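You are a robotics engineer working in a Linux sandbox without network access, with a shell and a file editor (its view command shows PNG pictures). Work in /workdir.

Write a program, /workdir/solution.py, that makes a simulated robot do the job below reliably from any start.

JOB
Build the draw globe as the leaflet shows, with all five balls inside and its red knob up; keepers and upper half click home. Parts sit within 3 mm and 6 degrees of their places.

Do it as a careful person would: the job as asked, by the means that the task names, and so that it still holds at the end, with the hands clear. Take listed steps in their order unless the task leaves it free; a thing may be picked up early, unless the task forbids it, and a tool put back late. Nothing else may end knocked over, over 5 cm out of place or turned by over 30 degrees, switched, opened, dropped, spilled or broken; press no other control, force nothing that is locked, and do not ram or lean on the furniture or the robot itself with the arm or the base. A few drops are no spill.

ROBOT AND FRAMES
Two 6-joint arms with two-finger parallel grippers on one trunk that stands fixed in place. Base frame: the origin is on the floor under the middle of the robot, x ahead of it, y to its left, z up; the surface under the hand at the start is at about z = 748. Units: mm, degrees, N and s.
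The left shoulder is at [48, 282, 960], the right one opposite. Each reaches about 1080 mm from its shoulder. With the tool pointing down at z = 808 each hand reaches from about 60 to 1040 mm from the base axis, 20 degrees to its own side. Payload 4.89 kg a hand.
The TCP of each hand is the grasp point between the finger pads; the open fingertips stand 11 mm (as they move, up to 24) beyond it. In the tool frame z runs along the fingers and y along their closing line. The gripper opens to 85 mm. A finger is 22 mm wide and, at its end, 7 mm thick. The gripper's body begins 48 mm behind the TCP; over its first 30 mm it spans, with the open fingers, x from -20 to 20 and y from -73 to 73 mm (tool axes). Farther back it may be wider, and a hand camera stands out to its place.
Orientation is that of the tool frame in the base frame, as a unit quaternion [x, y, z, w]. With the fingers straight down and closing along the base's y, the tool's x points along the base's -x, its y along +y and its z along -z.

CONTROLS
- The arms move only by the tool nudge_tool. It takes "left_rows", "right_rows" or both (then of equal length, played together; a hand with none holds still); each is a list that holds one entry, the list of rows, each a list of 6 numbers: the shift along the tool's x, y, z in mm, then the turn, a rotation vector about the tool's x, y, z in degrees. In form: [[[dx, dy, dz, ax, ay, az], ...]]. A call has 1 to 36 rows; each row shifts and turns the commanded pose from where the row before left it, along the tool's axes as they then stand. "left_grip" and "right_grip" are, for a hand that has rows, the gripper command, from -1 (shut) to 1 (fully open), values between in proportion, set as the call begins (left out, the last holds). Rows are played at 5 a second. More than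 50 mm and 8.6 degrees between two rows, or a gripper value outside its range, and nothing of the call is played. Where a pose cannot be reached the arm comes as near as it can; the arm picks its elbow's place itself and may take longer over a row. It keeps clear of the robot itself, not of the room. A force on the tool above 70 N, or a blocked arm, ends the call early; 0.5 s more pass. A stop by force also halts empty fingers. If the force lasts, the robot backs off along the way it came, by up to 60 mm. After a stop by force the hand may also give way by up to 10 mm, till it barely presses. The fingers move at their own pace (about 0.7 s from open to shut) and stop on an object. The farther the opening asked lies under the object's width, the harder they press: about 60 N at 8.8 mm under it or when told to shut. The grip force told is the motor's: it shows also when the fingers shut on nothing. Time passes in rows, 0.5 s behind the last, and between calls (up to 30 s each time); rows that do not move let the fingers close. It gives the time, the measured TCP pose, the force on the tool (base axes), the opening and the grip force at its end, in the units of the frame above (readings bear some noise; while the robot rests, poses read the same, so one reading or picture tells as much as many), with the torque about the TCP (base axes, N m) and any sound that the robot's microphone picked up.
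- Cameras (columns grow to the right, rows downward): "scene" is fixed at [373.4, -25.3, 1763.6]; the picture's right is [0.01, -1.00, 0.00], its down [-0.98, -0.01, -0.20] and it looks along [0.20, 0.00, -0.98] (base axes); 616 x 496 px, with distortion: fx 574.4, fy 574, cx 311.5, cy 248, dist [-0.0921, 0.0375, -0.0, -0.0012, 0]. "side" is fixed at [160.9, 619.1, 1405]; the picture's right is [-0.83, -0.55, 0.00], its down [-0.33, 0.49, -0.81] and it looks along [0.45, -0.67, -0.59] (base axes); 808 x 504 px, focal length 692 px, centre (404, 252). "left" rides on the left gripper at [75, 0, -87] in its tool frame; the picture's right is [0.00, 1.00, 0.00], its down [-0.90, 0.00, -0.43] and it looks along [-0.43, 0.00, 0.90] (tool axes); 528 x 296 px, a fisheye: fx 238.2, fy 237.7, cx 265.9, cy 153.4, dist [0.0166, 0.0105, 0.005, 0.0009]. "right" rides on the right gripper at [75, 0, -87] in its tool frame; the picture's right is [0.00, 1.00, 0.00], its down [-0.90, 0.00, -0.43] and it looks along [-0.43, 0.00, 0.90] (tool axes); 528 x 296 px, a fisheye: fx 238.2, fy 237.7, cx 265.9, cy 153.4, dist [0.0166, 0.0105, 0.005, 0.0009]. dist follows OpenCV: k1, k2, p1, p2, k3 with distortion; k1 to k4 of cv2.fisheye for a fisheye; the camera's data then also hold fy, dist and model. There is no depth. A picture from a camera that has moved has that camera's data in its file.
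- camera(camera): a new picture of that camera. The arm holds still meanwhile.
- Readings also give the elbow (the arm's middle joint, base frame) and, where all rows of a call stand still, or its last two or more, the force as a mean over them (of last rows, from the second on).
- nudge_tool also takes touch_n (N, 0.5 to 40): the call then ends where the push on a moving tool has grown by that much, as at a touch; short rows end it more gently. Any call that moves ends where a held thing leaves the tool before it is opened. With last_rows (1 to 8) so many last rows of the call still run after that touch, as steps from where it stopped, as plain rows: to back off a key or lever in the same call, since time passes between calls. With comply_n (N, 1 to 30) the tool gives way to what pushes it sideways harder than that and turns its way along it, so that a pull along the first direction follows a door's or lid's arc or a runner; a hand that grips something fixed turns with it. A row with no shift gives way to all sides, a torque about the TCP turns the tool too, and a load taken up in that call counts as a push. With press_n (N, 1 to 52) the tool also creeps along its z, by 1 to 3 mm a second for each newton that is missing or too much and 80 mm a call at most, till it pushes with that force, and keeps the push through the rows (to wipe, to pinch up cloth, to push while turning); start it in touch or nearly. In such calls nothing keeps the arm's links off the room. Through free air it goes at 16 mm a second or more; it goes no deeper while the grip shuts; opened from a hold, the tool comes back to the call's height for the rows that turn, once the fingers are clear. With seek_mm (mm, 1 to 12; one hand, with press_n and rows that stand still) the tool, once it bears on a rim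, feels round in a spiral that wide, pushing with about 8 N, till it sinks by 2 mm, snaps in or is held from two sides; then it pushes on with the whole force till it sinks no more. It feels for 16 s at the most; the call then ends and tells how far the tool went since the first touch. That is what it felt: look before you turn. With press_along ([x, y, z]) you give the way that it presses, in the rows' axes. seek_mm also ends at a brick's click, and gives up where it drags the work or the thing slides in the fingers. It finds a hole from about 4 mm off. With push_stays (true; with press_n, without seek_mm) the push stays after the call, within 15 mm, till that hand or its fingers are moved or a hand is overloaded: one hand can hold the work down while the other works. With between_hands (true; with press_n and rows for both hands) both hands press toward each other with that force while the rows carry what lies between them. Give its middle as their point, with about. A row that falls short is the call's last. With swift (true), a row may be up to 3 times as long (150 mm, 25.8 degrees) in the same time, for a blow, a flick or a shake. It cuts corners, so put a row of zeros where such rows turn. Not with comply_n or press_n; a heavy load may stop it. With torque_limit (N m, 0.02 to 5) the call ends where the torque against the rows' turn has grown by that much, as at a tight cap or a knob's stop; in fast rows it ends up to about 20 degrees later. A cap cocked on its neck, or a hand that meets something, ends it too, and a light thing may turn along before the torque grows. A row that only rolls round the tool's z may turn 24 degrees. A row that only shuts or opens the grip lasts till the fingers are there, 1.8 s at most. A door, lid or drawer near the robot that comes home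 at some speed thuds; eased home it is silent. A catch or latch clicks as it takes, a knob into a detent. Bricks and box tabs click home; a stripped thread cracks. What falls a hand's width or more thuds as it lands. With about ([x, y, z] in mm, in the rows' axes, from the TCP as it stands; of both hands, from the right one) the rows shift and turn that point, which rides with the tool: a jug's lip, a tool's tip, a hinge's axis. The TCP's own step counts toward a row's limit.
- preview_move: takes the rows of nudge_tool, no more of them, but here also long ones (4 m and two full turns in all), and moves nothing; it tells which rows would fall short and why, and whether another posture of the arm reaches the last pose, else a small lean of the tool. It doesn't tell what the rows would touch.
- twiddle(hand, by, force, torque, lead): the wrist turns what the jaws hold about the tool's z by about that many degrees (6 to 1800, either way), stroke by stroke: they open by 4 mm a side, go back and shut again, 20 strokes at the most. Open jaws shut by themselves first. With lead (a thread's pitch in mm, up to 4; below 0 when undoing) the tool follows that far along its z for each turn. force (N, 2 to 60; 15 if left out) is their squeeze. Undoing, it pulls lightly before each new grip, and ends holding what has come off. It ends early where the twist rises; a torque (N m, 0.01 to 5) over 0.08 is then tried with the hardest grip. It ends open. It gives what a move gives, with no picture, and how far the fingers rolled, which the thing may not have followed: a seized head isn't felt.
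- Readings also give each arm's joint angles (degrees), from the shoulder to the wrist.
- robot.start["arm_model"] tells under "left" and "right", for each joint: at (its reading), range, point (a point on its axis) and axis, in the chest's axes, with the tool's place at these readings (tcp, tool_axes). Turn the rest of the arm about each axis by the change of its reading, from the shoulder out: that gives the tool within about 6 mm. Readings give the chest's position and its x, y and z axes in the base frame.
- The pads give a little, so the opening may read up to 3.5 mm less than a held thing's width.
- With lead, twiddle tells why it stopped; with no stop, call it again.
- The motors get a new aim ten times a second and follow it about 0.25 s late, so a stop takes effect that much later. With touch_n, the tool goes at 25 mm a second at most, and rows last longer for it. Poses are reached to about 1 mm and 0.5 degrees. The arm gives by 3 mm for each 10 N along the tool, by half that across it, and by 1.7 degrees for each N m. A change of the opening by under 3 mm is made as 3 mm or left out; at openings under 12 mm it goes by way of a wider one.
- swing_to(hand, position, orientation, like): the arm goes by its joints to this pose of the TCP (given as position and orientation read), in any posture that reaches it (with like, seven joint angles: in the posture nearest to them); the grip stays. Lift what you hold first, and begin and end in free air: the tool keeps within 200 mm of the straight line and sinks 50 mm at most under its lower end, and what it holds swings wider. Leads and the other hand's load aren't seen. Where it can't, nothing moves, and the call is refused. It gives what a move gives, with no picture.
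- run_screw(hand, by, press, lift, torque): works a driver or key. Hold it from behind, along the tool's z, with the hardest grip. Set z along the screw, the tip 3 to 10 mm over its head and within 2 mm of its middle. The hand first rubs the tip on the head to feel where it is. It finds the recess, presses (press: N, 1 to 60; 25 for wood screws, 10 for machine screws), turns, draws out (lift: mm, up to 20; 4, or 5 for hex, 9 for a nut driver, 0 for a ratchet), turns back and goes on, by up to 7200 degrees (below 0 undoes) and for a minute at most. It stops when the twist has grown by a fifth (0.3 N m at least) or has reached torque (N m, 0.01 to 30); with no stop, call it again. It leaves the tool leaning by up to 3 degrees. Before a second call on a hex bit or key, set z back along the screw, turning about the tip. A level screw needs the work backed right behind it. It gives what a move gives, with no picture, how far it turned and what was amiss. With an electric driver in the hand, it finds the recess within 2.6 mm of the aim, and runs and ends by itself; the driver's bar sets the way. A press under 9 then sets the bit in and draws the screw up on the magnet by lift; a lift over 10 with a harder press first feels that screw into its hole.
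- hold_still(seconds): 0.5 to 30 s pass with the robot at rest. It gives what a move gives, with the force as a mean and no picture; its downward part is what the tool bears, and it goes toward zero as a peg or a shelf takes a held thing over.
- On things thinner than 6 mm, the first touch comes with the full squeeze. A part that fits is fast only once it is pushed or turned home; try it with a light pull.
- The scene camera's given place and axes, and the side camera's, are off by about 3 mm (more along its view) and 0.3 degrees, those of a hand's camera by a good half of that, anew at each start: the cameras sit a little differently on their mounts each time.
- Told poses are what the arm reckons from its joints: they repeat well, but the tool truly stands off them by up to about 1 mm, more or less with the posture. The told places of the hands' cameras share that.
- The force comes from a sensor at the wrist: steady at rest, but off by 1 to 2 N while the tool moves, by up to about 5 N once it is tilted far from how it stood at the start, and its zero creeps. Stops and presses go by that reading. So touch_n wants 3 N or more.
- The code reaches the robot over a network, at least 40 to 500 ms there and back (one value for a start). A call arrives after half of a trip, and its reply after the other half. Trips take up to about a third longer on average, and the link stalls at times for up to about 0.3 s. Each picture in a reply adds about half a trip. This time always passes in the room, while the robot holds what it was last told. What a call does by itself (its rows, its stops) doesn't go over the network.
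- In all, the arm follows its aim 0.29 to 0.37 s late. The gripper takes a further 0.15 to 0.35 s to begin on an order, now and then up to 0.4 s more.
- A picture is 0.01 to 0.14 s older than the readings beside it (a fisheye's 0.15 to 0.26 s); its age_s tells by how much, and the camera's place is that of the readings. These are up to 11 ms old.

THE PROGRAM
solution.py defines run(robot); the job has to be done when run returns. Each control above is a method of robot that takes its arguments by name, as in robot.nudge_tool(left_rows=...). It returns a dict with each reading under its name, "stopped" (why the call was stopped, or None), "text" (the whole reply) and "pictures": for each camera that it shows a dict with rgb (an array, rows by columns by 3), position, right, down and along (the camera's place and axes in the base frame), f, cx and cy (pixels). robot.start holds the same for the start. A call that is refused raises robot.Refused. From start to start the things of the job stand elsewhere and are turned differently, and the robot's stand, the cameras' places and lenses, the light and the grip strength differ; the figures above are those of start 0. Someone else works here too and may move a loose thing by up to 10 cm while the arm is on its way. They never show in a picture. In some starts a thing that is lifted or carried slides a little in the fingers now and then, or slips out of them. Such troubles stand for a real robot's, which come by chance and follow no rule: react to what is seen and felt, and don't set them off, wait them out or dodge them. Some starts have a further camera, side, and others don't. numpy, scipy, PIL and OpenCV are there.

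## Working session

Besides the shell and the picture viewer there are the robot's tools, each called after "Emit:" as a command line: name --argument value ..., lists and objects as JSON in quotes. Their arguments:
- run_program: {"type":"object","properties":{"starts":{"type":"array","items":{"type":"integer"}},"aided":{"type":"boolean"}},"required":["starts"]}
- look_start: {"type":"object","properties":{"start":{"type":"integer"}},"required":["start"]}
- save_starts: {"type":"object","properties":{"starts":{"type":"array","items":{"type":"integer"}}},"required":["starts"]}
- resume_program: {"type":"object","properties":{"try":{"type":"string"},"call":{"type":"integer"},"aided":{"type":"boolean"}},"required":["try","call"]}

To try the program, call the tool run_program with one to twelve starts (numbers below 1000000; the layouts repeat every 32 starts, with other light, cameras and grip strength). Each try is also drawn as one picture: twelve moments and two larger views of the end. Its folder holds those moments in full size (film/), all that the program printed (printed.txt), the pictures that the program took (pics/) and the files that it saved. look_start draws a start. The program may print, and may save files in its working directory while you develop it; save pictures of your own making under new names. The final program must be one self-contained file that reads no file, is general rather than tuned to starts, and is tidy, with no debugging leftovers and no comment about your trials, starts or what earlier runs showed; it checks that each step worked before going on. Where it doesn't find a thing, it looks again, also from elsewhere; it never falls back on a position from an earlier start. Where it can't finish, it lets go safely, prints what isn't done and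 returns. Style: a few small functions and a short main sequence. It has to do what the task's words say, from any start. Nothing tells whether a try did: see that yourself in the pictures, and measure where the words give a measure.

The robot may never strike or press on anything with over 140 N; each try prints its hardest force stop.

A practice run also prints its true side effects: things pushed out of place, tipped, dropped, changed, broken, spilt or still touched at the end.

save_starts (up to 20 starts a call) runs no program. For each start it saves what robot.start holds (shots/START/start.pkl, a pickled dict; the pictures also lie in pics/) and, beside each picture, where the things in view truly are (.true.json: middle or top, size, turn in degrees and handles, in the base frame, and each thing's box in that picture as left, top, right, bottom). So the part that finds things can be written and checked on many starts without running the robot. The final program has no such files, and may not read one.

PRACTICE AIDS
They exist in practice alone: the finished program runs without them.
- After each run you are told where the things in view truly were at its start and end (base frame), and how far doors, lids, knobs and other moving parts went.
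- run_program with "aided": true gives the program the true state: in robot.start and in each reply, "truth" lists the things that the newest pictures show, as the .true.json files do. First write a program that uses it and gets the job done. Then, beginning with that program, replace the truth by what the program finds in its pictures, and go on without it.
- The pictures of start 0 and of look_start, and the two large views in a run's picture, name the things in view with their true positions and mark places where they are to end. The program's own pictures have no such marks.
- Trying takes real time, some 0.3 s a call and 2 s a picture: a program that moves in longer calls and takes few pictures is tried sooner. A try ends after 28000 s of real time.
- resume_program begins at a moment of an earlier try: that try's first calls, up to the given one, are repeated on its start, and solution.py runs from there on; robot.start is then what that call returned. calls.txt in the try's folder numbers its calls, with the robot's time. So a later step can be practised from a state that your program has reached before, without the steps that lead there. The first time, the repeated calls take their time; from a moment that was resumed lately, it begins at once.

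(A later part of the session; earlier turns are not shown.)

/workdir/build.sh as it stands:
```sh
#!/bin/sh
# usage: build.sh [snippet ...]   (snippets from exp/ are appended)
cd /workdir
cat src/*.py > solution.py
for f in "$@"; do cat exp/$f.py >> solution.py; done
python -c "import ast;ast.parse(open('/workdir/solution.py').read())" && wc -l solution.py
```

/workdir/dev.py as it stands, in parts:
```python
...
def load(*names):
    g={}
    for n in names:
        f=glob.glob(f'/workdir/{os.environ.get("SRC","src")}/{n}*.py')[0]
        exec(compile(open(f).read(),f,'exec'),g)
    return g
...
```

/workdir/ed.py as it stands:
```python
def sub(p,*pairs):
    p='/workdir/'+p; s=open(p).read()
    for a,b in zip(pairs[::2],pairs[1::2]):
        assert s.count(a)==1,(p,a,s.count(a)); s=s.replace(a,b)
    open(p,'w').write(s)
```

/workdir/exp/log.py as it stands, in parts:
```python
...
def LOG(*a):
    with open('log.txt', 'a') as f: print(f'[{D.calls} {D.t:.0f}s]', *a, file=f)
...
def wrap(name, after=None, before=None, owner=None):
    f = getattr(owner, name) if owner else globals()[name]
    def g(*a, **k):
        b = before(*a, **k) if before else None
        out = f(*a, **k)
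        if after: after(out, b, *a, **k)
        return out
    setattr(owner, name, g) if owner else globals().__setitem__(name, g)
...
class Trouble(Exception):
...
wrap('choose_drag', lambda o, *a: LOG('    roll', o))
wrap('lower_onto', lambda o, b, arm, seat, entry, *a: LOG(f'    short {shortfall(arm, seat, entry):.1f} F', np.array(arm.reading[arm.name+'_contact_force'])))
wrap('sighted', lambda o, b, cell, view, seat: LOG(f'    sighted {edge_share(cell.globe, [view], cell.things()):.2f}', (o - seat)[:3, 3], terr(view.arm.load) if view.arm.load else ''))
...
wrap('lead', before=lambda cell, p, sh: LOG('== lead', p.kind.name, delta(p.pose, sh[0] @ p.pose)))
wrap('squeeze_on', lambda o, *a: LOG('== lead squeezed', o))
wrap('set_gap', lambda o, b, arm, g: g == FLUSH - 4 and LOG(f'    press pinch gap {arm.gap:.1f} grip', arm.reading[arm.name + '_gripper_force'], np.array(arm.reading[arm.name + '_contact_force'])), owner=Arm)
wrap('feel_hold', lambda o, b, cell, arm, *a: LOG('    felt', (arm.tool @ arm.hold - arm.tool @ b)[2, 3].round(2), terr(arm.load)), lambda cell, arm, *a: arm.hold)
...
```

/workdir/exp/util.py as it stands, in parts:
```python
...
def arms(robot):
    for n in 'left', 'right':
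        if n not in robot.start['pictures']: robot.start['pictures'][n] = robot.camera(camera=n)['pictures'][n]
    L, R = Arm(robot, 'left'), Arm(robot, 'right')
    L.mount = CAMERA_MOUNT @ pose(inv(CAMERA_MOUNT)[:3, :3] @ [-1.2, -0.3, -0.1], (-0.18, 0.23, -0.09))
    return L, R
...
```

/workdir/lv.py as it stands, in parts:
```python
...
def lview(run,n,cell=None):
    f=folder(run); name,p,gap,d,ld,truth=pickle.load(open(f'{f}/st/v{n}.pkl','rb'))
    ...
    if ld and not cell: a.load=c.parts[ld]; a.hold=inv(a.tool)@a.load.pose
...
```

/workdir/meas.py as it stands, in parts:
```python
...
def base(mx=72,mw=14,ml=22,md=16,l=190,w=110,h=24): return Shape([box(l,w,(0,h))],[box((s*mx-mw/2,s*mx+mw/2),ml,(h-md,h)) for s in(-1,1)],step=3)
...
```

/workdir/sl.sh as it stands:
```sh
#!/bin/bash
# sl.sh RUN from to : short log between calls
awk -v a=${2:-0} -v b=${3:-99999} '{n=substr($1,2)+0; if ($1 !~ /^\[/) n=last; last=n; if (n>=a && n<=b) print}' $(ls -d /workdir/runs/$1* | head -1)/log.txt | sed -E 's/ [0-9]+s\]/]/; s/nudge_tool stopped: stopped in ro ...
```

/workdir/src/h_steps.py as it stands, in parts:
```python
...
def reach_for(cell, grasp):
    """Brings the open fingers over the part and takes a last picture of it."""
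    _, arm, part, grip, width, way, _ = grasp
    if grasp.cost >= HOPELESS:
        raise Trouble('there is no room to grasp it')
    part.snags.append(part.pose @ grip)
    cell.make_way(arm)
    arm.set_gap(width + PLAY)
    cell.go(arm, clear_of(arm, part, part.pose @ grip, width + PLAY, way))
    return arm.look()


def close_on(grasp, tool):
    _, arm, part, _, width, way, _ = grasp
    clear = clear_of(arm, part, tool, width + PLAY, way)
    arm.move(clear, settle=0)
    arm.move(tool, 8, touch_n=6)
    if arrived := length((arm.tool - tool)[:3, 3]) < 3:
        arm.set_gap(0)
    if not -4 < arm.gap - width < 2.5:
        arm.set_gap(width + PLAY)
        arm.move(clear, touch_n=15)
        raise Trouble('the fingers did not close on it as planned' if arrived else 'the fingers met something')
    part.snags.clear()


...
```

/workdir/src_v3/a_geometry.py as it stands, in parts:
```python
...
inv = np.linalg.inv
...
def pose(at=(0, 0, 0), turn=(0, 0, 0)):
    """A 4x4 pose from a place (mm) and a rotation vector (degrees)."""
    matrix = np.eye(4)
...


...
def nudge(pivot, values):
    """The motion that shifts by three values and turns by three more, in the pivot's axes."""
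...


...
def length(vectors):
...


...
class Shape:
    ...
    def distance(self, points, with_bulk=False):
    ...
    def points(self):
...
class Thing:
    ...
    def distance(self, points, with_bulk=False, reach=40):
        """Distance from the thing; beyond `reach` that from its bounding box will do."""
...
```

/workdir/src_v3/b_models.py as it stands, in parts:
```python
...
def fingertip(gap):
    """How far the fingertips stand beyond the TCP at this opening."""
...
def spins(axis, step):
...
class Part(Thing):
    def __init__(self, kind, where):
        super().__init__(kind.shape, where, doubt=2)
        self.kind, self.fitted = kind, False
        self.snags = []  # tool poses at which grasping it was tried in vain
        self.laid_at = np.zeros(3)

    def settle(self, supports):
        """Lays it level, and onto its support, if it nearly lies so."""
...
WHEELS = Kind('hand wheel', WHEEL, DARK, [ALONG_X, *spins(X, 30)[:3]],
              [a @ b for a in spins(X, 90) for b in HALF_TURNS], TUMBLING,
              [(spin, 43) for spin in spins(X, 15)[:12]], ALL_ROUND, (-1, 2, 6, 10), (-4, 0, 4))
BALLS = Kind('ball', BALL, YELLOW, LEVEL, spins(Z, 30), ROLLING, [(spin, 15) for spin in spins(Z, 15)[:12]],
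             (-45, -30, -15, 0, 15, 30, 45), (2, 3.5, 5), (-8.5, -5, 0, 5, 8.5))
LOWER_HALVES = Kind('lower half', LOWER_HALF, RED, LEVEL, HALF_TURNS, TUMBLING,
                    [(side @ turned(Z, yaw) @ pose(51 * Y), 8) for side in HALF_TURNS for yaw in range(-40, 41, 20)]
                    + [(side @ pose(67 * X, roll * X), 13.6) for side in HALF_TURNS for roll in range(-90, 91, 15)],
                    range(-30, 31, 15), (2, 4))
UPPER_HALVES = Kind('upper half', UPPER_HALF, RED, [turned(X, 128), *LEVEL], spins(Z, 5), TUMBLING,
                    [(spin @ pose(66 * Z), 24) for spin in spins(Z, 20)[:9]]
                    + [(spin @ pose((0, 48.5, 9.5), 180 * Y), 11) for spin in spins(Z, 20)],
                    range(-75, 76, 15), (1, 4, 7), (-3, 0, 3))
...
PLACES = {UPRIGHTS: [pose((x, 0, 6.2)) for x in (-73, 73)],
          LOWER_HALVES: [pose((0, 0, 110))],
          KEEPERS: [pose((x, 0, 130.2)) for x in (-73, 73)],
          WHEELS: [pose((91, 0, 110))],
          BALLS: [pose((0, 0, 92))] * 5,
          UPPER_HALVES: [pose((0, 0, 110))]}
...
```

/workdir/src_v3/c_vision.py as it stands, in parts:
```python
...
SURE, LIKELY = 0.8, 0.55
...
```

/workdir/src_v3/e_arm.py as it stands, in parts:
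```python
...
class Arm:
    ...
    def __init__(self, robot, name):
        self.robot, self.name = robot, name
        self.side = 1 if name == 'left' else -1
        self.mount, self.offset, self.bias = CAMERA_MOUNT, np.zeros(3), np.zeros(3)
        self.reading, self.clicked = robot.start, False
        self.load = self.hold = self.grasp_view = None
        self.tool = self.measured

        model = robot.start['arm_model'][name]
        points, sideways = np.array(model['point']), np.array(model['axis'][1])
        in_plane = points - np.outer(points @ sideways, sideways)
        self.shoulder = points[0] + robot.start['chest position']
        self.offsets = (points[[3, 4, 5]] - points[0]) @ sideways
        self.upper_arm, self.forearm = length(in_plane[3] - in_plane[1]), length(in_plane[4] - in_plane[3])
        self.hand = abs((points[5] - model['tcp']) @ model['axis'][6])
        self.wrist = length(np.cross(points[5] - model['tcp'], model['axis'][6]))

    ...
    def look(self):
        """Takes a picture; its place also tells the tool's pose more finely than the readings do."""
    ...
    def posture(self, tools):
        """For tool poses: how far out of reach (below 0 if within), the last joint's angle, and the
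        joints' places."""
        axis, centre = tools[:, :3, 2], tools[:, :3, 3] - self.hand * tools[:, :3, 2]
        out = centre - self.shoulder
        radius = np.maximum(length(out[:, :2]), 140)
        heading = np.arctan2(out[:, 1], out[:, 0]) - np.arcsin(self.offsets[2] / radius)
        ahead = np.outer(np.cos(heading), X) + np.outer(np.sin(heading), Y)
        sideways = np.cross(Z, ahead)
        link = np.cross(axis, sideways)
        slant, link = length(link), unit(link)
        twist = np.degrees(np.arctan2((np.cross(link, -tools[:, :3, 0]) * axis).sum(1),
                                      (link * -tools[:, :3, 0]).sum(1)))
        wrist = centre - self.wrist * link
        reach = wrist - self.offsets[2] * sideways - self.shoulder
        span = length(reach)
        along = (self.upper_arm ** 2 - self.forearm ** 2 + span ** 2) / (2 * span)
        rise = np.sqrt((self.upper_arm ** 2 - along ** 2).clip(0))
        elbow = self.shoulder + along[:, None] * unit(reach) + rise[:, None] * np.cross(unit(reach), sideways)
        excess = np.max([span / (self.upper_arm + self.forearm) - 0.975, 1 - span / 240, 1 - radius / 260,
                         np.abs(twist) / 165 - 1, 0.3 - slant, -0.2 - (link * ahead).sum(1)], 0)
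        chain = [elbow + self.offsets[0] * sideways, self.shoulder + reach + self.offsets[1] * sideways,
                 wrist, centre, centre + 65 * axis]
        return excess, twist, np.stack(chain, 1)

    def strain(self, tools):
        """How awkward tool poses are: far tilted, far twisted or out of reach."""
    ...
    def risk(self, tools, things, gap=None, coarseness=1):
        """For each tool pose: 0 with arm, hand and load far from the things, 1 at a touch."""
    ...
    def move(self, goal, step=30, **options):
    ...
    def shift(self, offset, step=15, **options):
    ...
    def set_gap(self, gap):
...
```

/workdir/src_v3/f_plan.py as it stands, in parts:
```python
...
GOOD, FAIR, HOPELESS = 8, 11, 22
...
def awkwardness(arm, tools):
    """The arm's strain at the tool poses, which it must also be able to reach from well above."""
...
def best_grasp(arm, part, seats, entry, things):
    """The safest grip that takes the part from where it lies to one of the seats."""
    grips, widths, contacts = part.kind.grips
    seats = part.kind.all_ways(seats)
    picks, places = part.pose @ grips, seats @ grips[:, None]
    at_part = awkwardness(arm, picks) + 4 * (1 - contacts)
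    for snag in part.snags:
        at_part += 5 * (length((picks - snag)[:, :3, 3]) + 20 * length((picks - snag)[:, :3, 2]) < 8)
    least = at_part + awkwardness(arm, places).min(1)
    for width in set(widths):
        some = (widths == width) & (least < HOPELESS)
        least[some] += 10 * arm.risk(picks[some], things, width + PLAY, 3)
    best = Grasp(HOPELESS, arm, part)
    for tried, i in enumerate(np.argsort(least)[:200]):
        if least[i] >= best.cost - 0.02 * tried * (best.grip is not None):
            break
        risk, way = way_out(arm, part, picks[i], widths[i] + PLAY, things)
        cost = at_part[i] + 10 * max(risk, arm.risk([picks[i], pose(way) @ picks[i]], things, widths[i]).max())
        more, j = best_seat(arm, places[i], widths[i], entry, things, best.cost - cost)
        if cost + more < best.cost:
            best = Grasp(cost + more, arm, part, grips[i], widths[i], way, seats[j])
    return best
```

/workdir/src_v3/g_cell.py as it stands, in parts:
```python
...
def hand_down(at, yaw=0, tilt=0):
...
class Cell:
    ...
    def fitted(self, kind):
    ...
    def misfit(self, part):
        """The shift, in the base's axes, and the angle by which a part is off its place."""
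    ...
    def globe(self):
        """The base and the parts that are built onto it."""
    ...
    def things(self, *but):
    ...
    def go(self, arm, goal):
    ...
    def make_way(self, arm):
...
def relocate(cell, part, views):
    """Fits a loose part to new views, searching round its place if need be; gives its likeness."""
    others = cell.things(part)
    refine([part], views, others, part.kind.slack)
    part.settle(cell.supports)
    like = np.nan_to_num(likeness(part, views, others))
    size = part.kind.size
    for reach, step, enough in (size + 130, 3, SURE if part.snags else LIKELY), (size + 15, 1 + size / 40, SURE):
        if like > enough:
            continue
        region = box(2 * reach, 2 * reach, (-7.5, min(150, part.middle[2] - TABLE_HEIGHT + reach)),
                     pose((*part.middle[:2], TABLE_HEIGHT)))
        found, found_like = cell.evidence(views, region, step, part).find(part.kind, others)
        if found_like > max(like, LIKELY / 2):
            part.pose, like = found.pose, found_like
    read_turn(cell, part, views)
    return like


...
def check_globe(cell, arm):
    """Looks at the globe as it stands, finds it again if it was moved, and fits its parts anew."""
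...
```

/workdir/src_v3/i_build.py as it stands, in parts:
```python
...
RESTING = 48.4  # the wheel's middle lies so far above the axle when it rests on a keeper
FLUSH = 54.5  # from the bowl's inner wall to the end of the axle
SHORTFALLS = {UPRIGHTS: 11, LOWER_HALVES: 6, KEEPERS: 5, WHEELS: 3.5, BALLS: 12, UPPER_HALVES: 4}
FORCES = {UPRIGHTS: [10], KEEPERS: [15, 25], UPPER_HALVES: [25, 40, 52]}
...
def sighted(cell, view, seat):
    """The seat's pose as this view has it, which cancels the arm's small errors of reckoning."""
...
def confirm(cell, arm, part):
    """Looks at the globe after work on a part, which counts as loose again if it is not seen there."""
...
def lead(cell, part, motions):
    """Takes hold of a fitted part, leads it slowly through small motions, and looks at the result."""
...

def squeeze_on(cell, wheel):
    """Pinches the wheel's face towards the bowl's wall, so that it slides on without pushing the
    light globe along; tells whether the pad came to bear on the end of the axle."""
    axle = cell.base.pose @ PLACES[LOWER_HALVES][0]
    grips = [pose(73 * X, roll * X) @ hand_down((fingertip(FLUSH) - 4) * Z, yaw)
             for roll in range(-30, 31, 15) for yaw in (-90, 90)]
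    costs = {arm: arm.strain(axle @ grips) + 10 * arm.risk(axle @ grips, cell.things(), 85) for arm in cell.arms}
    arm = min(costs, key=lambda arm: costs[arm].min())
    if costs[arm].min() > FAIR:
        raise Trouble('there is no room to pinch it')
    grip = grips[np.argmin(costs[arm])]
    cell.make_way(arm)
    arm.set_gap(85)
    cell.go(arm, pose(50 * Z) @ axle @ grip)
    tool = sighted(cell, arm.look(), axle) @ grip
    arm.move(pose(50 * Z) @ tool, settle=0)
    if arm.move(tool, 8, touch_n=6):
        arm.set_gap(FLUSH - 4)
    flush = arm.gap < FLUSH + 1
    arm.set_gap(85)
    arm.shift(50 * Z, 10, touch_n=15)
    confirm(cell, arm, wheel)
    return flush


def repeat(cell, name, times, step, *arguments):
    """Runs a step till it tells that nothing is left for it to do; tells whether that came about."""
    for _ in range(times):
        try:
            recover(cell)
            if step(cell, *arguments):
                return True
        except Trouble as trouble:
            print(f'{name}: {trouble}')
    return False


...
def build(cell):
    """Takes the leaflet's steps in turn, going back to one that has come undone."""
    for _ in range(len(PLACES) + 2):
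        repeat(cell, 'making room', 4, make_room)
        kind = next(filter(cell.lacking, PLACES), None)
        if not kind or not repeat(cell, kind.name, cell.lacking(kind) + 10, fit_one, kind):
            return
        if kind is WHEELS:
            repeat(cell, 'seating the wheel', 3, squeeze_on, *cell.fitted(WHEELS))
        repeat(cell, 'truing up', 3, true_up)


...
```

```bash
cd /workdir; cp -r src src_b; python - <<'E'
from ed import sub
sub('src/e_arm.py',
"self.offsets = (points[[3, 4, 5]] - points[0]) @ sideways","self.offsets = (points[[1, 3, 4, 5]] - points[0]) @ sideways",
"np.arcsin(self.offsets[2] / radius)","np.arcsin(self.offsets[3] / radius)",
"reach = wrist - self.offsets[2] * sideways - self.shoulder","reach = wrist - self.offsets[3] * sideways - self.shoulder",
"""        chain = [elbow + self.offsets[0] * sideways, self.shoulder + reach + self.offsets[1] * sideways,
                 wrist, centre, centre + 65 * axis]
        return excess, twist, np.stack(chain, 1)""",
"""        upper, middle, lower, _ = self.offsets[:, None, None] * sideways
        chain = [self.shoulder + upper, elbow + upper, elbow + middle, self.shoulder + reach + lower,
                 wrist, centre, centre + 65 * axis]
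        return excess, twist, np.stack(chain, 1)""",
"""        self.load = self.hold = self.grasp_view = None
""","""        self.load = self.hold = self.grasp_view = None
        self.snags = []  # tool poses at which a grasp was tried in vain
""")
sub('src/b_models.py',
"""        self.kind, self.fitted = kind, False
        self.snags = []  # tool poses at which grasping it was tried in vain
""","""        self.kind, self.fitted, self.missed = kind, False, False
""")
sub('src/f_plan.py',"for snag in part.snags:","for snag in arm.snags:")
sub('src/g_cell.py',"SURE if part.snags else LIKELY","SURE if part.missed else LIKELY")
sub('src/h_steps.py',"    part.snags.append(part.pose @ grip)\n","    arm.snags.append(part.pose @ grip)\n    part.missed = True\n",
"    part.snags.clear()\n","    arm.snags.pop()\n    part.missed = False\n")
E
python - <<'E'
from lv import *
for n in (308,354,400):
    cell,v=lview('042_start1040',n)
    a=cell.arms[0]; L=cell.around[-1]
    for d in (0,20,40):
        tool=pose(-d*Z)@a.tool
        ex,tw,ch=a.posture(tool[None]); ch=ch[0]
        print(n,d,'upper arm',L.distance(np.linspace(ch[0],ch[1],5),True,reach=1e3),'elbow',L.distance(np.linspace(ch[1],ch[2],5),True,reach=1e3),a.risk([tool],[L]))
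E
```

```text
308 0 upper arm [230.45 148.48 111.63  95.53  86.19] elbow [ 86.19  85.76  86.62  94.75 112.23] [0.02]
308 20 upper arm [230.45 146.23 105.88  86.93  74.73] elbow [ 74.73  74.71  76.13  85.26 104.35] [0.31]
308 40 upper arm [230.45 143.92  99.8   77.84  62.55] elbow [62.55 63.07 65.26 75.71 96.7 ] [8.45]
354 0 upper arm [230.34 147.99 110.57  93.97  84.21] elbow [ 84.21  83.87  84.85  93.24 111.06] [0.03]
354 20 upper arm [230.34 145.76 104.84  85.4   72.78] elbow [ 72.78  72.87  74.42  83.87 103.32] [0.5]
354 40 upper arm [230.34 143.47  98.77  76.32  60.64] elbow [60.64 61.29 63.63 74.46 95.84] [10.36]
400 0 upper arm [232.09 148.8  109.81  92.52  80.75] elbow [ 80.75  80.12  80.92  87.83 104.98] [0.08]
400 20 upper arm [232.09 146.62 104.13  84.01  69.29] elbow [69.29 69.05 70.47 78.36 97.19] [1.95]
400 40 upper arm [232.09 144.37  98.11  74.98  57.06] elbow [57.06 57.35 59.61 68.82 89.68] [13.94]
```

```bash
cd /workdir; python - <<'E'
from ed import sub
s=open('src/i_build.py').read()
old=s[s.index('def squeeze_on'):s.index('def repeat')]
new='''def hand_at_wheel(cell, grips, gap, things):
    """Brings a hand over the best of these poses, given in the axle's frame; gives that arm and pose."""
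    axle = cell.base.pose @ PLACES[LOWER_HALVES][0]
    tools = axle @ spins(X, 15)[:3] + ...
'''
E
cat > exp/pu.py <<'E'

def push_on(cell, wheel):
    axle = cell.fitted(LOWER_HALVES)[0].pose
    grips = [pose(110.5 * X, roll * X) @ hand_down((fingertip(0) - 8) * Z, yaw)
             for roll in range(-30, 31, 15) for yaw in (0, 180)]
    costs = {arm: arm.strain(axle @ grips) + 10 * arm.risk(axle @ grips, cell.things(wheel, *cell.fitted(LOWER_HALVES)), 0) for arm in cell.arms}
    arm = min(costs, key=lambda arm: costs[arm].min())
    LOG('== lead push', arm.name, costs[arm].round(1))
    grip, out = grips[np.argmin(costs[arm])], 12 * axle[:3, 0]
    cell.make_way(arm)
    arm.set_gap(0)
    cell.go(arm, pose(out + 50 * Z) @ axle @ grip)
    tool = sighted(cell, arm.look(), axle) @ grip
    arm.move(pose(out + 50 * Z) @ tool, settle=0)
    if arm.move(pose(out) @ tool, 8, touch_n=6):
        arm.move(tool, 1, touch_n=4)
        LOG('    pushed', (inv(tool) @ arm.tool)[:3, 3], np.array(arm.reading[arm.name + '_contact_force']))
        arm.look()
        arm.shift(out, 4)
    arm.shift(50 * Z, 10, touch_n=15)
    arm.set_gap(40)
    confirm(cell, arm, wheel)

_true_up = true_up
def true_up(cell):
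    for wheel in cell.fitted(WHEELS):
        if (cell.misfit(wheel)[0] - cell.misfit(cell.fitted(LOWER_HALVES)[0])[0])[0] > 1.5:
            push_on(cell, wheel)
            return False
    return _true_up(cell)
def squeeze_on(cell, wheel): return True
_repeat = repeat
def repeat(cell, name, times, *a): return _repeat(cell, name, 5 if name == 'truing up' else times, *a)
_fo = fit_one
def fit_one(cell, kind):
    if kind is BALLS: raise SystemExit
    return _fo(cell, kind)
E
./build.sh log pu; echo "042_start1043 455" > resume.txt; grep -n "== " runs/038_start150/log.txt | head -12; grep -n "han\[" runs/03[458]_*/log.txt | grep -E "han\[[2-9]" | cut -c1-150 | head -20
```

```text
1949 solution.py
3:[42 70s] == upright (real 304s cpu 65s)
17:[70 161s] == upright (real 373s cpu 68s)
29:[95 216s] == lower half (real 425s cpu 73s)
40:[119 277s] == keeper (real 495s cpu 86s)
52:[144 345s] == keeper (real 562s cpu 94s)
65:[172 417s] == hand wheel (real 625s cpu 102s)
85:[217 531s] == lead squeezed True
86:[217 531s] == ball (real 736s cpu 117s)
93:[239 587s] == ball (real 799s cpu 119s)
100:[259 632s] == ball (real 857s cpu 122s)
107:[279 675s] == ball (real 918s cpu 125s)
114:[301 723s] == ball (real 983s cpu 127s)
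runs/034_start1021/log.txt:161:[454 1086s]     globe low[ 1.2 -0.3] upr[0.3 0.1] upr[0.2 0.3] han[2.3 0.5] kee[0.2 0.7] kee[ 1.5 -0.3] upp[0.7 0.8] ba
runs/034_start1032/log.txt:136:[396 1023s]     globe low[-0.1  0.8] upr[-0.9 -0.6] upr[0.1 0.3] han[2.2 0.2] kee[-0.2  0.8] kee[ 0.7 -0.2] upp[0.1 0.0
runs/035_start142/log.txt:125:[328 858s]     globe low[-1.9 -0.3] upr[-0.1 -0.3] upr[-1.1 -0.6] han[3.2 0.6] kee[-0.5 -0.4] kee[-0.0  0.0] base moved 
```

Emit:
resume_program --try "042_start1043" --call 455 --aided true

```text
start 1043: the program ran to its end; ended at 1228 s after 63 calls; force stops 0; side effects: none; picture: runs/043_start1043/film.png
truly, at the start (base frame, mm): draw globe base middle [697.0, 27.0, 752.0], turned -92.0 degrees; forked upright middle [593.0, 349.0, 799.0], turned -95.0 degrees; forked upright middle [507.0, 182.0, 799.0], turned -179.0 degrees; lower globe half middle [755.0, 238.0, 779.0], turned -90.0 degrees; number ball middle [671.0, 147.0, 747.0], turned -23.0 degrees; number ball middle [806.0, -238.0, 755.0], turned 175.0 degrees; number ball middle [567.0, 3.0, 751.0], turned -89.0 degrees; number ball middle [787.0, 93.0, 747.0], turned 174.0 degrees; number ball middle [493.0, -153.0, 747.0], turned -123.0 degrees; hand wheel middle [543.0, 124.0, 761.0], turned 111.0 degrees; axle keeper middle [604.0, 158.0, 756.0], turned -79.0 degrees; axle keeper middle [603.0, 117.0, 748.0], turned 60.0 degrees; upper globe half middle [704.0, -179.0, 785.0], turned -90.0 degrees; folded blue t-shirt middle [656.0, 508.0, 791.0], turned -90.0 degrees; folded blue t-shirt middle [658.0, 515.0, 771.0], turned -89.0 degrees; folded blue t-shirt middle [646.0, 509.0, 750.0], turned -91.0 degrees
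truly, at the end (base frame, mm): draw globe base middle [697.0, 27.0, 752.0], turned -93.0 degrees; forked upright middle [694.0, -46.0, 805.0], turned -92.0 degrees; forked upright middle [700.0, 100.0, 805.0], turned -92.0 degrees; lower globe half middle [698.0, 27.0, 825.0], turned -92.0 degrees; number ball middle [701.0, 39.0, 813.0], turned -154.0 degrees; number ball middle [687.0, 35.0, 813.0], turned 101.0 degrees; number ball middle [701.0, 15.0, 813.0], turned 119.0 degrees; number ball middle [709.0, 27.0, 813.0], turned -154.0 degrees; number ball middle [687.0, 20.0, 813.0], turned 161.0 degrees; hand wheel middle [694.0, -64.0, 850.0], turned 88.0 degrees; axle keeper middle [700.0, 100.0, 867.0], turned 87.0 degrees; axle keeper middle [694.0, -46.0, 867.0], turned 87.0 degrees; upper globe half middle [697.0, 27.0, 888.0], turned -44.0 degrees; folded blue t-shirt middle [656.0, 508.0, 791.0], turned -90.0 degrees; bridge bar middle [560.0, -625.0, 754.0], turned -90.0 degrees; thumb nut middle [560.0, -455.0, 756.0], turned -90.0 degrees
The draw globe is built.
```

```bash
cd /workdir; W=220 ./sl.sh 043 | grep -v "like \|there "
```

```text
[455] == upper half (real 869s cpu 1s)
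[463] pick right cost 0.8 tilt 0/0 w 24 at [14.2 -208.9 8.0] up [-0.0 0.0 1.0]
[471] held gap 23.7
[473] sighted 0.37 [-0.7 -0.9 0.0] err[-0.5 1.2 1.3] tilt 1/0 yaw -3/-45.0
[475] touch
[475] short 3.9 F [-0.1 0.0 1.1]
[476] press 10 moved [-0.4 2.5 -0.2] clicked False
[477] press 25 moved [0.2 -0.2 -0.5] clicked False
[478] | heard: snap
[478] press 40 moved [0.5 -0.4 -1.3] clicked True
[484] globe low[-1.2 0.3] upr[-0.7 -0.0] upr[-0.8 0.0] han[-1.1 0.2] kee[1.0 0.3] kee[-0.2 0.1] upp[-1.3 0.0] base moved [-0.2 -0.2 -0.0]
[484] == lead upper half [1.3 -0.2 0.0 -0.2 -0.0 -0.0]
[489] sighted 0.53 [0.1 -0.4 0.0] 
[501] globe low[1.2 0.7] upr[0.6 -0.2] upr[-0.5 0.2] han[1.2 0.2] kee[0.8 0.1] kee[-0.2 0.7] upp[1.2 0.3] base moved [-0.3 -0.0 0.2]
[501] == lead upper half [-1.2 -0.3 0.0 0.1 0.0 -0.0]
[504] sighted 0.55 [0.2 0.0 0.0] 
[516] globe low[0.3 0.9] upr[1.6 -0.2] upr[-0.5 0.2] han[-0.1 0.6] kee[1.4 0.1] kee[-0.2 0.2] upp[0.2 0.2] base moved [-0.1 -0.0 -0.0]
[518] END real 1120s cpu 37s rss 145
```

```bash
cd /workdir; ./sl.sh 038_start150 190 217; python - <<'E'
import pickle
for run,n in (('042_start1043',483),('038_start150',203)):
    try:
        d=pickle.load(open(f'runs/{run}/st/v{n}.pkl','rb'))[3]; pickle.dump(d,open(f'runs/{run}/st/{n}.pkl','wb')); print(run,'ok')
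    except Exception as e: print(e)
E
cat >> exp/pu.py <<'E'
def build(cell):
    check_globe(cell, cell.arms[0])
    repeat(cell, 'truing up', 5, true_up)
E
./build.sh log pu; echo "042_start1043 483" > resume.txt
```

```text
[190] felt -0.64 err[2.1 -0.5 25.9] tilt 0/0 yaw -90/90.0
[192] sighted 0.48 [0.5 0.6 0.0] err[1.8 -0.7 -0.5] tilt 1/0 yaw -90/90.0
[194] short -0.0 F [-0.4 -0.6 -0.8]
[196] touch
[203] like follow_base base 1.39 err[1.6 -0.7 0.0] tilt 0/0 yaw -90/-90.0
[203] globe low[-2.1 0.5] upr[0.1 0.3] upr[0.1 -0.1] han[0.7 0.5] kee[-0.8 0.3] kee[1.4 0.5] base moved [-0.1 0.1 0.1]
[203] like confirm hand wheel 1.30 err[1.3 -0.4 0.0] tilt 0/0 yaw -90/90.0
[208] sighted 0.59 [0.0 0.3 0.0] 
[211] press pinch gap 54.5 grip 22.6 [0.6 1.3 0.4]
[217] like follow_base base 1.39 err[1.6 -0.7 0.0] tilt 0/0 yaw -90/-90.0
[217] globe low[0.3 0.4] upr[0.8 0.6] upr[0.2 0.0] han[-0.1 -0.0] kee[0.8 0.4] kee[0.3 0.1] base moved [-0.1 0.0 0.1]
[217] like confirm hand wheel 1.30 err[1.0 -0.6 0.0] tilt 0/2 yaw -89/92.0
[217] == lead squeezed True
[217] == ball (real 736s cpu 117s)
042_start1043 ok
038_start150 ok
1952 solution.py
```

Emit:
resume_program --try "042_start1043" --call 483 --aided true

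```text
start 1043: the program ran to its end; ended at 1220 s after 37 calls; force stops 0; side effects: none; picture: runs/044_start1043/film.png
truly, at the start (base frame, mm): draw globe base middle [697.0, 27.0, 752.0], turned -92.0 degrees; forked upright middle [593.0, 349.0, 799.0], turned -95.0 degrees; forked upright middle [507.0, 182.0, 799.0], turned -179.0 degrees; lower globe half middle [755.0, 238.0, 779.0], turned -90.0 degrees; number ball middle [671.0, 147.0, 747.0], turned -23.0 degrees; number ball middle [806.0, -238.0, 755.0], turned 175.0 degrees; number ball middle [567.0, 3.0, 751.0], turned -89.0 degrees; number ball middle [787.0, 93.0, 747.0], turned 174.0 degrees; number ball middle [493.0, -153.0, 747.0], turned -123.0 degrees; hand wheel middle [543.0, 124.0, 761.0], turned 111.0 degrees; axle keeper middle [604.0, 158.0, 756.0], turned -79.0 degrees; axle keeper middle [603.0, 117.0, 748.0], turned 60.0 degrees; upper globe half middle [704.0, -179.0, 785.0], turned -90.0 degrees; folded blue t-shirt middle [656.0, 508.0, 791.0], turned -90.0 degrees; folded blue t-shirt middle [658.0, 515.0, 771.0], turned -89.0 degrees; folded blue t-shirt middle [646.0, 509.0, 750.0], turned -91.0 degrees
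truly, at the end (base frame, mm): draw globe base middle [697.0, 27.0, 752.0], turned -93.0 degrees; forked upright middle [695.0, -46.0, 805.0], turned -92.0 degrees; forked upright middle [701.0, 100.0, 805.0], turned -92.0 degrees; lower globe half middle [698.0, 27.0, 825.0], turned -92.0 degrees; number ball middle [703.0, 39.0, 813.0], turned -161.0 degrees; number ball middle [689.0, 36.0, 813.0], turned 93.0 degrees; number ball middle [702.0, 15.0, 813.0], turned 128.0 degrees; number ball middle [711.0, 26.0, 813.0], turned -144.0 degrees; number ball middle [688.0, 21.0, 813.0], turned 159.0 degrees; hand wheel middle [694.0, -65.0, 850.0], turned 87.0 degrees; axle keeper middle [701.0, 100.0, 867.0], turned 87.0 degrees; axle keeper middle [695.0, -46.0, 867.0], turned 87.0 degrees; upper globe half middle [698.0, 27.0, 888.0], turned -109.0 degrees; folded blue t-shirt middle [656.0, 508.0, 791.0], turned -90.0 degrees; bridge bar middle [560.0, -625.0, 754.0], turned -90.0 degrees; thumb nut middle [560.0, -455.0, 756.0], turned -90.0 degrees
The draw globe is built.
```

```bash
cd /workdir; W=220 ./sl.sh 044 | grep -v "like \|there "; echo "038_start150 203" > resume.txt
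```

```text
[489] globe low[0.5 0.1] upr[0.7 0.4] upr[-0.2 0.1] han[4.2 1.1] kee[0.9 0.5] kee[-0.2 0.0] upp[0.4 0.8] base moved [-0.3 -0.1 0.1]
[489] == lead push left [inf inf 0.1 0.1 0.0 0.1 0.1 0.2 0.2 0.3]
[492] sighted 0.51 [-0.2 0.2 0.0] 
[495] pushed [0.0 0.0 0.0] [1.0 -0.6 1.0]
[503] globe low[0.4 0.2] upr[0.5 0.1] upr[-0.2 0.2] han[1.0 0.9] kee[1.1 0.4] kee[-0.2 0.3] upp[0.2 0.7] base moved [-0.1 -0.1 0.0]
[503] == lead upper half [-0.2 0.9 0.0 2.1 0.0 -0.0]
[506] sighted 0.55 [-0.0 -0.1 0.0] 
[518] globe low[0.1 0.8] upr[1.9 0.5] upr[-0.4 0.3] han[1.0 1.1] kee[1.6 0.4] kee[-0.0 0.6] upp[0.1 0.7] base moved [-0.1 0.0 0.0]
[520] END real 203s cpu 34s rss 132
```

Emit:
resume_program --try "038_start150" --call 203 --aided true

```text
start 150: the program ran to its end; ended at 598 s after 37 calls; force stops 0; side effects: none; picture: runs/045_start150/film.png
truly, at the start (base frame, mm): draw globe base middle [690.0, 80.0, 752.0], turned -90.0 degrees; forked upright middle [562.0, 408.0, 799.0], turned 40.0 degrees; forked upright middle [604.0, 161.0, 799.0], turned 55.0 degrees; lower globe half middle [755.0, 288.0, 779.0], turned -90.0 degrees; number ball middle [528.0, 23.0, 747.0], turned -72.0 degrees; number ball middle [667.0, -91.0, 755.0], turned 97.0 degrees; number ball middle [514.0, -143.0, 747.0], turned -163.0 degrees; number ball middle [794.0, 70.0, 747.0], turned -144.0 degrees; number ball middle [621.0, -75.0, 755.0], turned 144.0 degrees; hand wheel middle [526.0, -22.0, 761.0], turned -15.0 degrees; axle keeper middle [521.0, 184.0, 748.0], turned -17.0 degrees; axle keeper middle [591.0, 244.0, 756.0], turned -152.0 degrees; upper globe half middle [760.0, -145.0, 785.0], turned -90.0 degrees; folded blue t-shirt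 middle [656.0, 558.0, 791.0], turned -90.0 degrees; thumb nut middle [560.0, -330.0, 756.0], turned -90.0 degrees; folded blue t-shirt middle [658.0, 565.0, 771.0], turned -89.0 degrees
truly, at the end (base frame, mm): draw globe base middle [690.0, 80.0, 752.0], turned -90.0 degrees; forked upright middle [691.0, 153.0, 805.0], turned 90.0 degrees; forked upright middle [690.0, 7.0, 805.0], turned 90.0 degrees; lower globe half middle [690.0, 80.0, 825.0], turned -90.0 degrees; number ball middle [528.0, 23.0, 747.0], turned -72.0 degrees; number ball middle [667.0, -91.0, 755.0], turned 97.0 degrees; number ball middle [514.0, -143.0, 747.0], turned -163.0 degrees; number ball middle [794.0, 70.0, 747.0], turned -144.0 degrees; number ball middle [621.0, -75.0, 755.0], turned 144.0 degrees; hand wheel middle [689.0, -12.0, 850.0], turned 89.0 degrees; axle keeper middle [690.0, 7.0, 867.0], turned -89.0 degrees; axle keeper middle [691.0, 153.0, 867.0], turned 89.0 degrees; upper globe half middle [760.0, -145.0, 785.0], turned -90.0 degrees; folded blue t-shirt middle [656.0, 558.0, 791.0], turned -90.0 degrees; bridge bar middle [560.0, -575.0, 754.0], turned -90.0 degrees; folded blue t-shirt middle [658.0, 565.0, 771.0], turned -89.0 degrees
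Not done: ball not fitted (5); upper half not fitted (1)
```

```bash
cd /workdir; W=220 ./sl.sh 045 | grep -v "like \|there "; python tr.py 045 209 $(ls runs/045*/st | grep -o 'v[0-9]*' | tr -d v | sort -n | tail -5)
```

```text
[209] globe low[-2.2 0.5] upr[0.3 0.4] upr[-0.4 -0.4] han[0.7 0.3] kee[-0.8 0.3] kee[1.2 0.3] base moved [-0.3 0.5 0.2]
[209] == lead push left [inf inf 0.1 0.1 0.0 0.1 0.1 0.2 0.3 0.4]
[212] sighted 0.57 [-0.4 -0.2 0.0] 
[215] pushed [0.0 -0.0 0.0] [0.5 0.3 0.4]
[223] globe low[-2.2 0.5] upr[0.2 0.4] upr[0.9 -0.0] han[-1.5 0.3] kee[-0.9 0.4] kee[0.7 0.1] base moved [0.1 0.0 -0.0]
[223] == lead lower half [2.2 -0.5 0.0 -0.1 -0.0 -0.0]
[226] sighted 0.61 [0.0 -0.3 0.0] 
[238] globe low[0.6 -0.1] upr[-0.2 0.5] upr[0.6 -0.3] han[1.2 -1.1] kee[0.2 0.3] kee[0.7 -0.4] base moved [0.0 -0.1 -0.0]
[240] END real 483s cpu 22s rss 131
209 base [690.0, 80.0, 752.0] -90.0 upr[-73.   1.  65.]t0 upr[73.  1. 65.]t0 low[-2.  1. 85.]t0 bal[ 10. 104.   7.]t0 whe[ 92.   1. 110.]t0 kee[ 74.   1. 127.]t0 kee[-74.   1. 127.]t0
221 base [690.0, 80.0, 752.0] -90.0 upr[-73.   1.  65.]t0 upr[73.  1. 65.]t0 low[-2.  1. 85.]t0 bal[ 10. 104.   7.]t0 whe[ 90.   1. 110.]t0 kee[ 74.   1. 127.]t0 kee[-74.   1. 127.]t0
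223 base [690.0, 80.0, 752.0] -90.0 upr[-73.   1.  65.]t0 upr[73.  1. 65.]t0 low[-2.  1. 85.]t0 bal[ 10. 104.   7.]t0 whe[ 90.   1. 110.]t0 kee[ 74.   1. 127.]t0 kee[-74.   1. 127.]t0
226 base [690.0, 80.0, 752.0] -90.0 upr[-73.   1.  65.]t0 upr[73.  1. 65.]t0 low[-2.  1. 85.]t0 bal[ 10. 104.   7.]t0 whe[ 90.   1. 110.]t0 kee[ 74.   1. 127.]t0 kee[-74.   1. 127.]t0
236 base [690.0, 80.0, 752.0] -90.0 upr[-73.   1.  65.]t0 upr[73. -0. 65.]t0 low[ 0.  0. 85.]t0 bal[ 10. 104.   7.]t0 whe[ 92.  -1. 110.]t0 kee[ 73.  -0. 127.]t0 kee[-73.   1. 127.]t0
238 base [690.0, 80.0, 752.0] -90.0 upr[-73.   1.  65.]t0 upr[73. -0. 65.]t0 low[ 0.  0. 85.]t0 bal[ 10. 104.   7.]t0 whe[ 92.  -1. 110.]t0 kee[ 73.  -0. 127.]t0 kee[-73.   1. 127.]t0
```

```bash
cd /workdir; python - <<'E'
from ed import sub
s=open('src/i_build.py').read()
old=s[s.index('def true_up'):s.index('def repeat')]
new='''def push_on(cell, wheel):
    """Pushes the wheel along the axle, with the side of the shut fingers, till they are at its end."""
    half, = cell.fitted(LOWER_HALVES)
    touches = [pose(110 * X, roll * X) @ hand_down((fingertip(0) - 8) * Z, yaw)
               for roll in range(-30, 31, 15) for yaw in (0, 180)]
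    tools, things, out = half.pose @ touches, cell.things(wheel, half), 14 * half.pose[:3, 0]
    costs = {arm: awkwardness(arm, tools) + 10 * arm.risk(pose(out / 2) @ tools, things, 0) for arm in cell.arms}
    arm = min(costs, key=lambda arm: costs[arm].min())
    if costs[arm].min() > FAIR:
        raise Trouble('there is no room to push it')
    touch = touches[np.argmin(costs[arm])]
    cell.make_way(arm)
    arm.set_gap(0)
    cell.go(arm, pose(out + 50 * Z) @ half.pose @ touch)
    tool = sighted(cell, arm.look(), half.pose) @ touch
    arm.move(pose(out + 50 * Z) @ tool, settle=0)
    if arm.move(pose(out) @ tool, 8, touch_n=6):
        arm.move(tool, 1, touch_n=4)
        arm.shift(out, 4)
    arm.shift(50 * Z, 10, touch_n=15)
    arm.set_gap(40)
    confirm(cell, arm, wheel)
    return True


def true_up(cell):
    """Pushes a wheel back that has crept out, and centres and rights the globe on its axle; tells if
    all was in place. The axle is set against that side of the forks to which the balls' weight rolls
    it, and lifted a little to let the uprights settle."""
    axle = cell.base.pose @ PLACES[LOWER_HALVES][0]
    off = {part: cell.misfit(part)[0] for part in cell.globe[1:]}
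    for wheel, half in itertools.product(cell.fitted(WHEELS), cell.fitted(LOWER_HALVES)):
        if off[wheel][0] - off[half][0] > 1.5:
            return not push_on(cell, wheel)
    for half in cell.fitted(UPPER_HALVES) or cell.fitted(LOWER_HALVES):
        error = inv(axle) @ half.pose
        roll = np.degrees(np.arctan2(-error[1, 2], error[2, 2]))
        across = error[1, 3] + np.clip(roll / 2, -1.2, 1.2)
        if abs(roll) > 2 or any(length(off[part]) > (1.2 if part.kind is UPPER_HALVES else 2.1) for part in off):
            lead(cell, half, [nudge(axle, [-off[half][0], -across, 0, -roll, 0, 0]), pose(2.4 * Z), pose(-2.4 * Z)])
            return False
    return True


'''
sub('src/i_build.py',old,new,
"FLUSH = 54.5  # from the bowl's inner wall to the end of the axle\n","",
"repeat(cell, 'seating the wheel', 3, squeeze_on, *cell.fitted(WHEELS))","repeat(cell, 'seating the wheel', 2, push_on, *cell.fitted(WHEELS))",
"repeat(cell, 'truing up', 3, true_up)","repeat(cell, 'truing up', 4, true_up)")
sub('exp/log.py',"wrap('squeeze_on', lambda o, *a: LOG('== lead squeezed', o))\n","wrap('push_on', before=lambda *a: LOG('== lead push'))\n")
s=open('exp/log.py').read().split('\n'); open('exp/log.py','w').write('\n'.join(l for l in s if 'FLUSH' not in l))
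E
./build.sh; grep -n "FLUSH\|squeeze_on" *.py exp/log.py | grep -v final_ | head; cat par.sh; L=($(cat layouts.txt)); (python o6.py ${L[@]:0:16} > /tmp/d1.txt 2>&1 &) ; (python o6.py ${L[@]:16:16} > /tmp/d2.txt 2>&1 &) ; sleep 560; cat /tmp/d1.txt /tmp/d2.txt
```

```text
1829 solution.py
#!/bin/bash
# par.sh script args... : splits args over two processes
s=$1; shift; a=(); b=(); i=0
for x in "$@"; do if (( i++ % 2 )); then b+=($x); else a+=($x); fi; done
export OMP_NUM_THREADS=1 OPENBLAS_NUM_THREADS=1
python $s ${a[@]} > /tmp/par_a.txt 2>&1 &
python $s ${b[@]} > /tmp/par_b.txt 2>&1
wait; cat /tmp/par_a.txt /tmp/par_b.txt
019_start0:40 done 3268 139 33s
019_start1:40   stopover keeper
019_start1:40 done 3425 144 38s
022_start66:40 done 3256 139 72s
020_start35:63 done 3269 139 30s
021_start36:40   stopover keeper
021_start36:40 done 3472 144 32s
018_start5:40 done 3298 139 27s
020_start38:40   stopover keeper
020_start38:40   stopover keeper
020_start38:40 done 3464 149 85s
019_start7:40   stopover keeper
019_start7:40   stopover keeper
019_start7:40 done 3385 149 43s
020_start40:40   stopover keeper
020_start40:40 done 3397 144 56s
019_start9:40   stopover keeper
019_start9:40 done 3411 144 26s
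020_start42:40   stopover keeper
020_start42:40 done 3177 144 49s
020_start43:40   stopover keeper
020_start43:40 done 3287 144 44s
020_start44:40 done 3227 139 30s
021_start48:40   stopover keeper
021_start48:40   stopover keeper
021_start48:40 done 3554 149 57s
018_start17:40   stopover keeper
018_start17:40 done 3339 144 31s
022_start82:40   stopover keeper
022_start82:40 done 3314 144 89s
021_start51:40   stopover keeper
021_start51:40 done 3433 147 66s
021_start52:63   stopover keeper
021_start52:63 done 3371 144 25s
018_start21:40   stopover keeper
018_start21:40 done 3435 147 31s
021_start54:40 done 3181 139 25s
021_start55:40   stopover keeper
021_start55:40 done 3380 144 35s
020_start56:40   stopover keeper
020_start56:40 done 3566 147 81s
022_start57:40   stopover keeper
022_start57:40 done 3399 144 35s
022_start58:40   stopover keeper
022_start58:40   stopover keeper
022_start58:40 done 3478 149 32s
022_start59:40   stopover keeper
022_start59:40 done 3449 144 60s
```

```bash
cd /workdir; sleep 240; while pgrep -f o6.py >/dev/null; do sleep 10; done; grep -c done /tmp/d1.txt /tmp/d2.txt; grep -v "done\|stopover" /tmp/d1.txt /tmp/d2.txt; grep -h done /tmp/d1.txt /tmp/d2.txt | sort -k3 -n | tail -3; awk 'length>120' solution.py | wc -l; python -m pyflakes solution.py 2>&1 | head
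```

```text
/tmp/d1.txt:16
/tmp/d2.txt:16
021_start48:40 done 3554 149 57s
020_start56:40 done 3566 147 81s
021_start45:40 done 3647 149 69s
0
python3.13: No module named pyflakes
```

```bash
cd /workdir; ./build.sh log
```

```text
1914 solution.py
```

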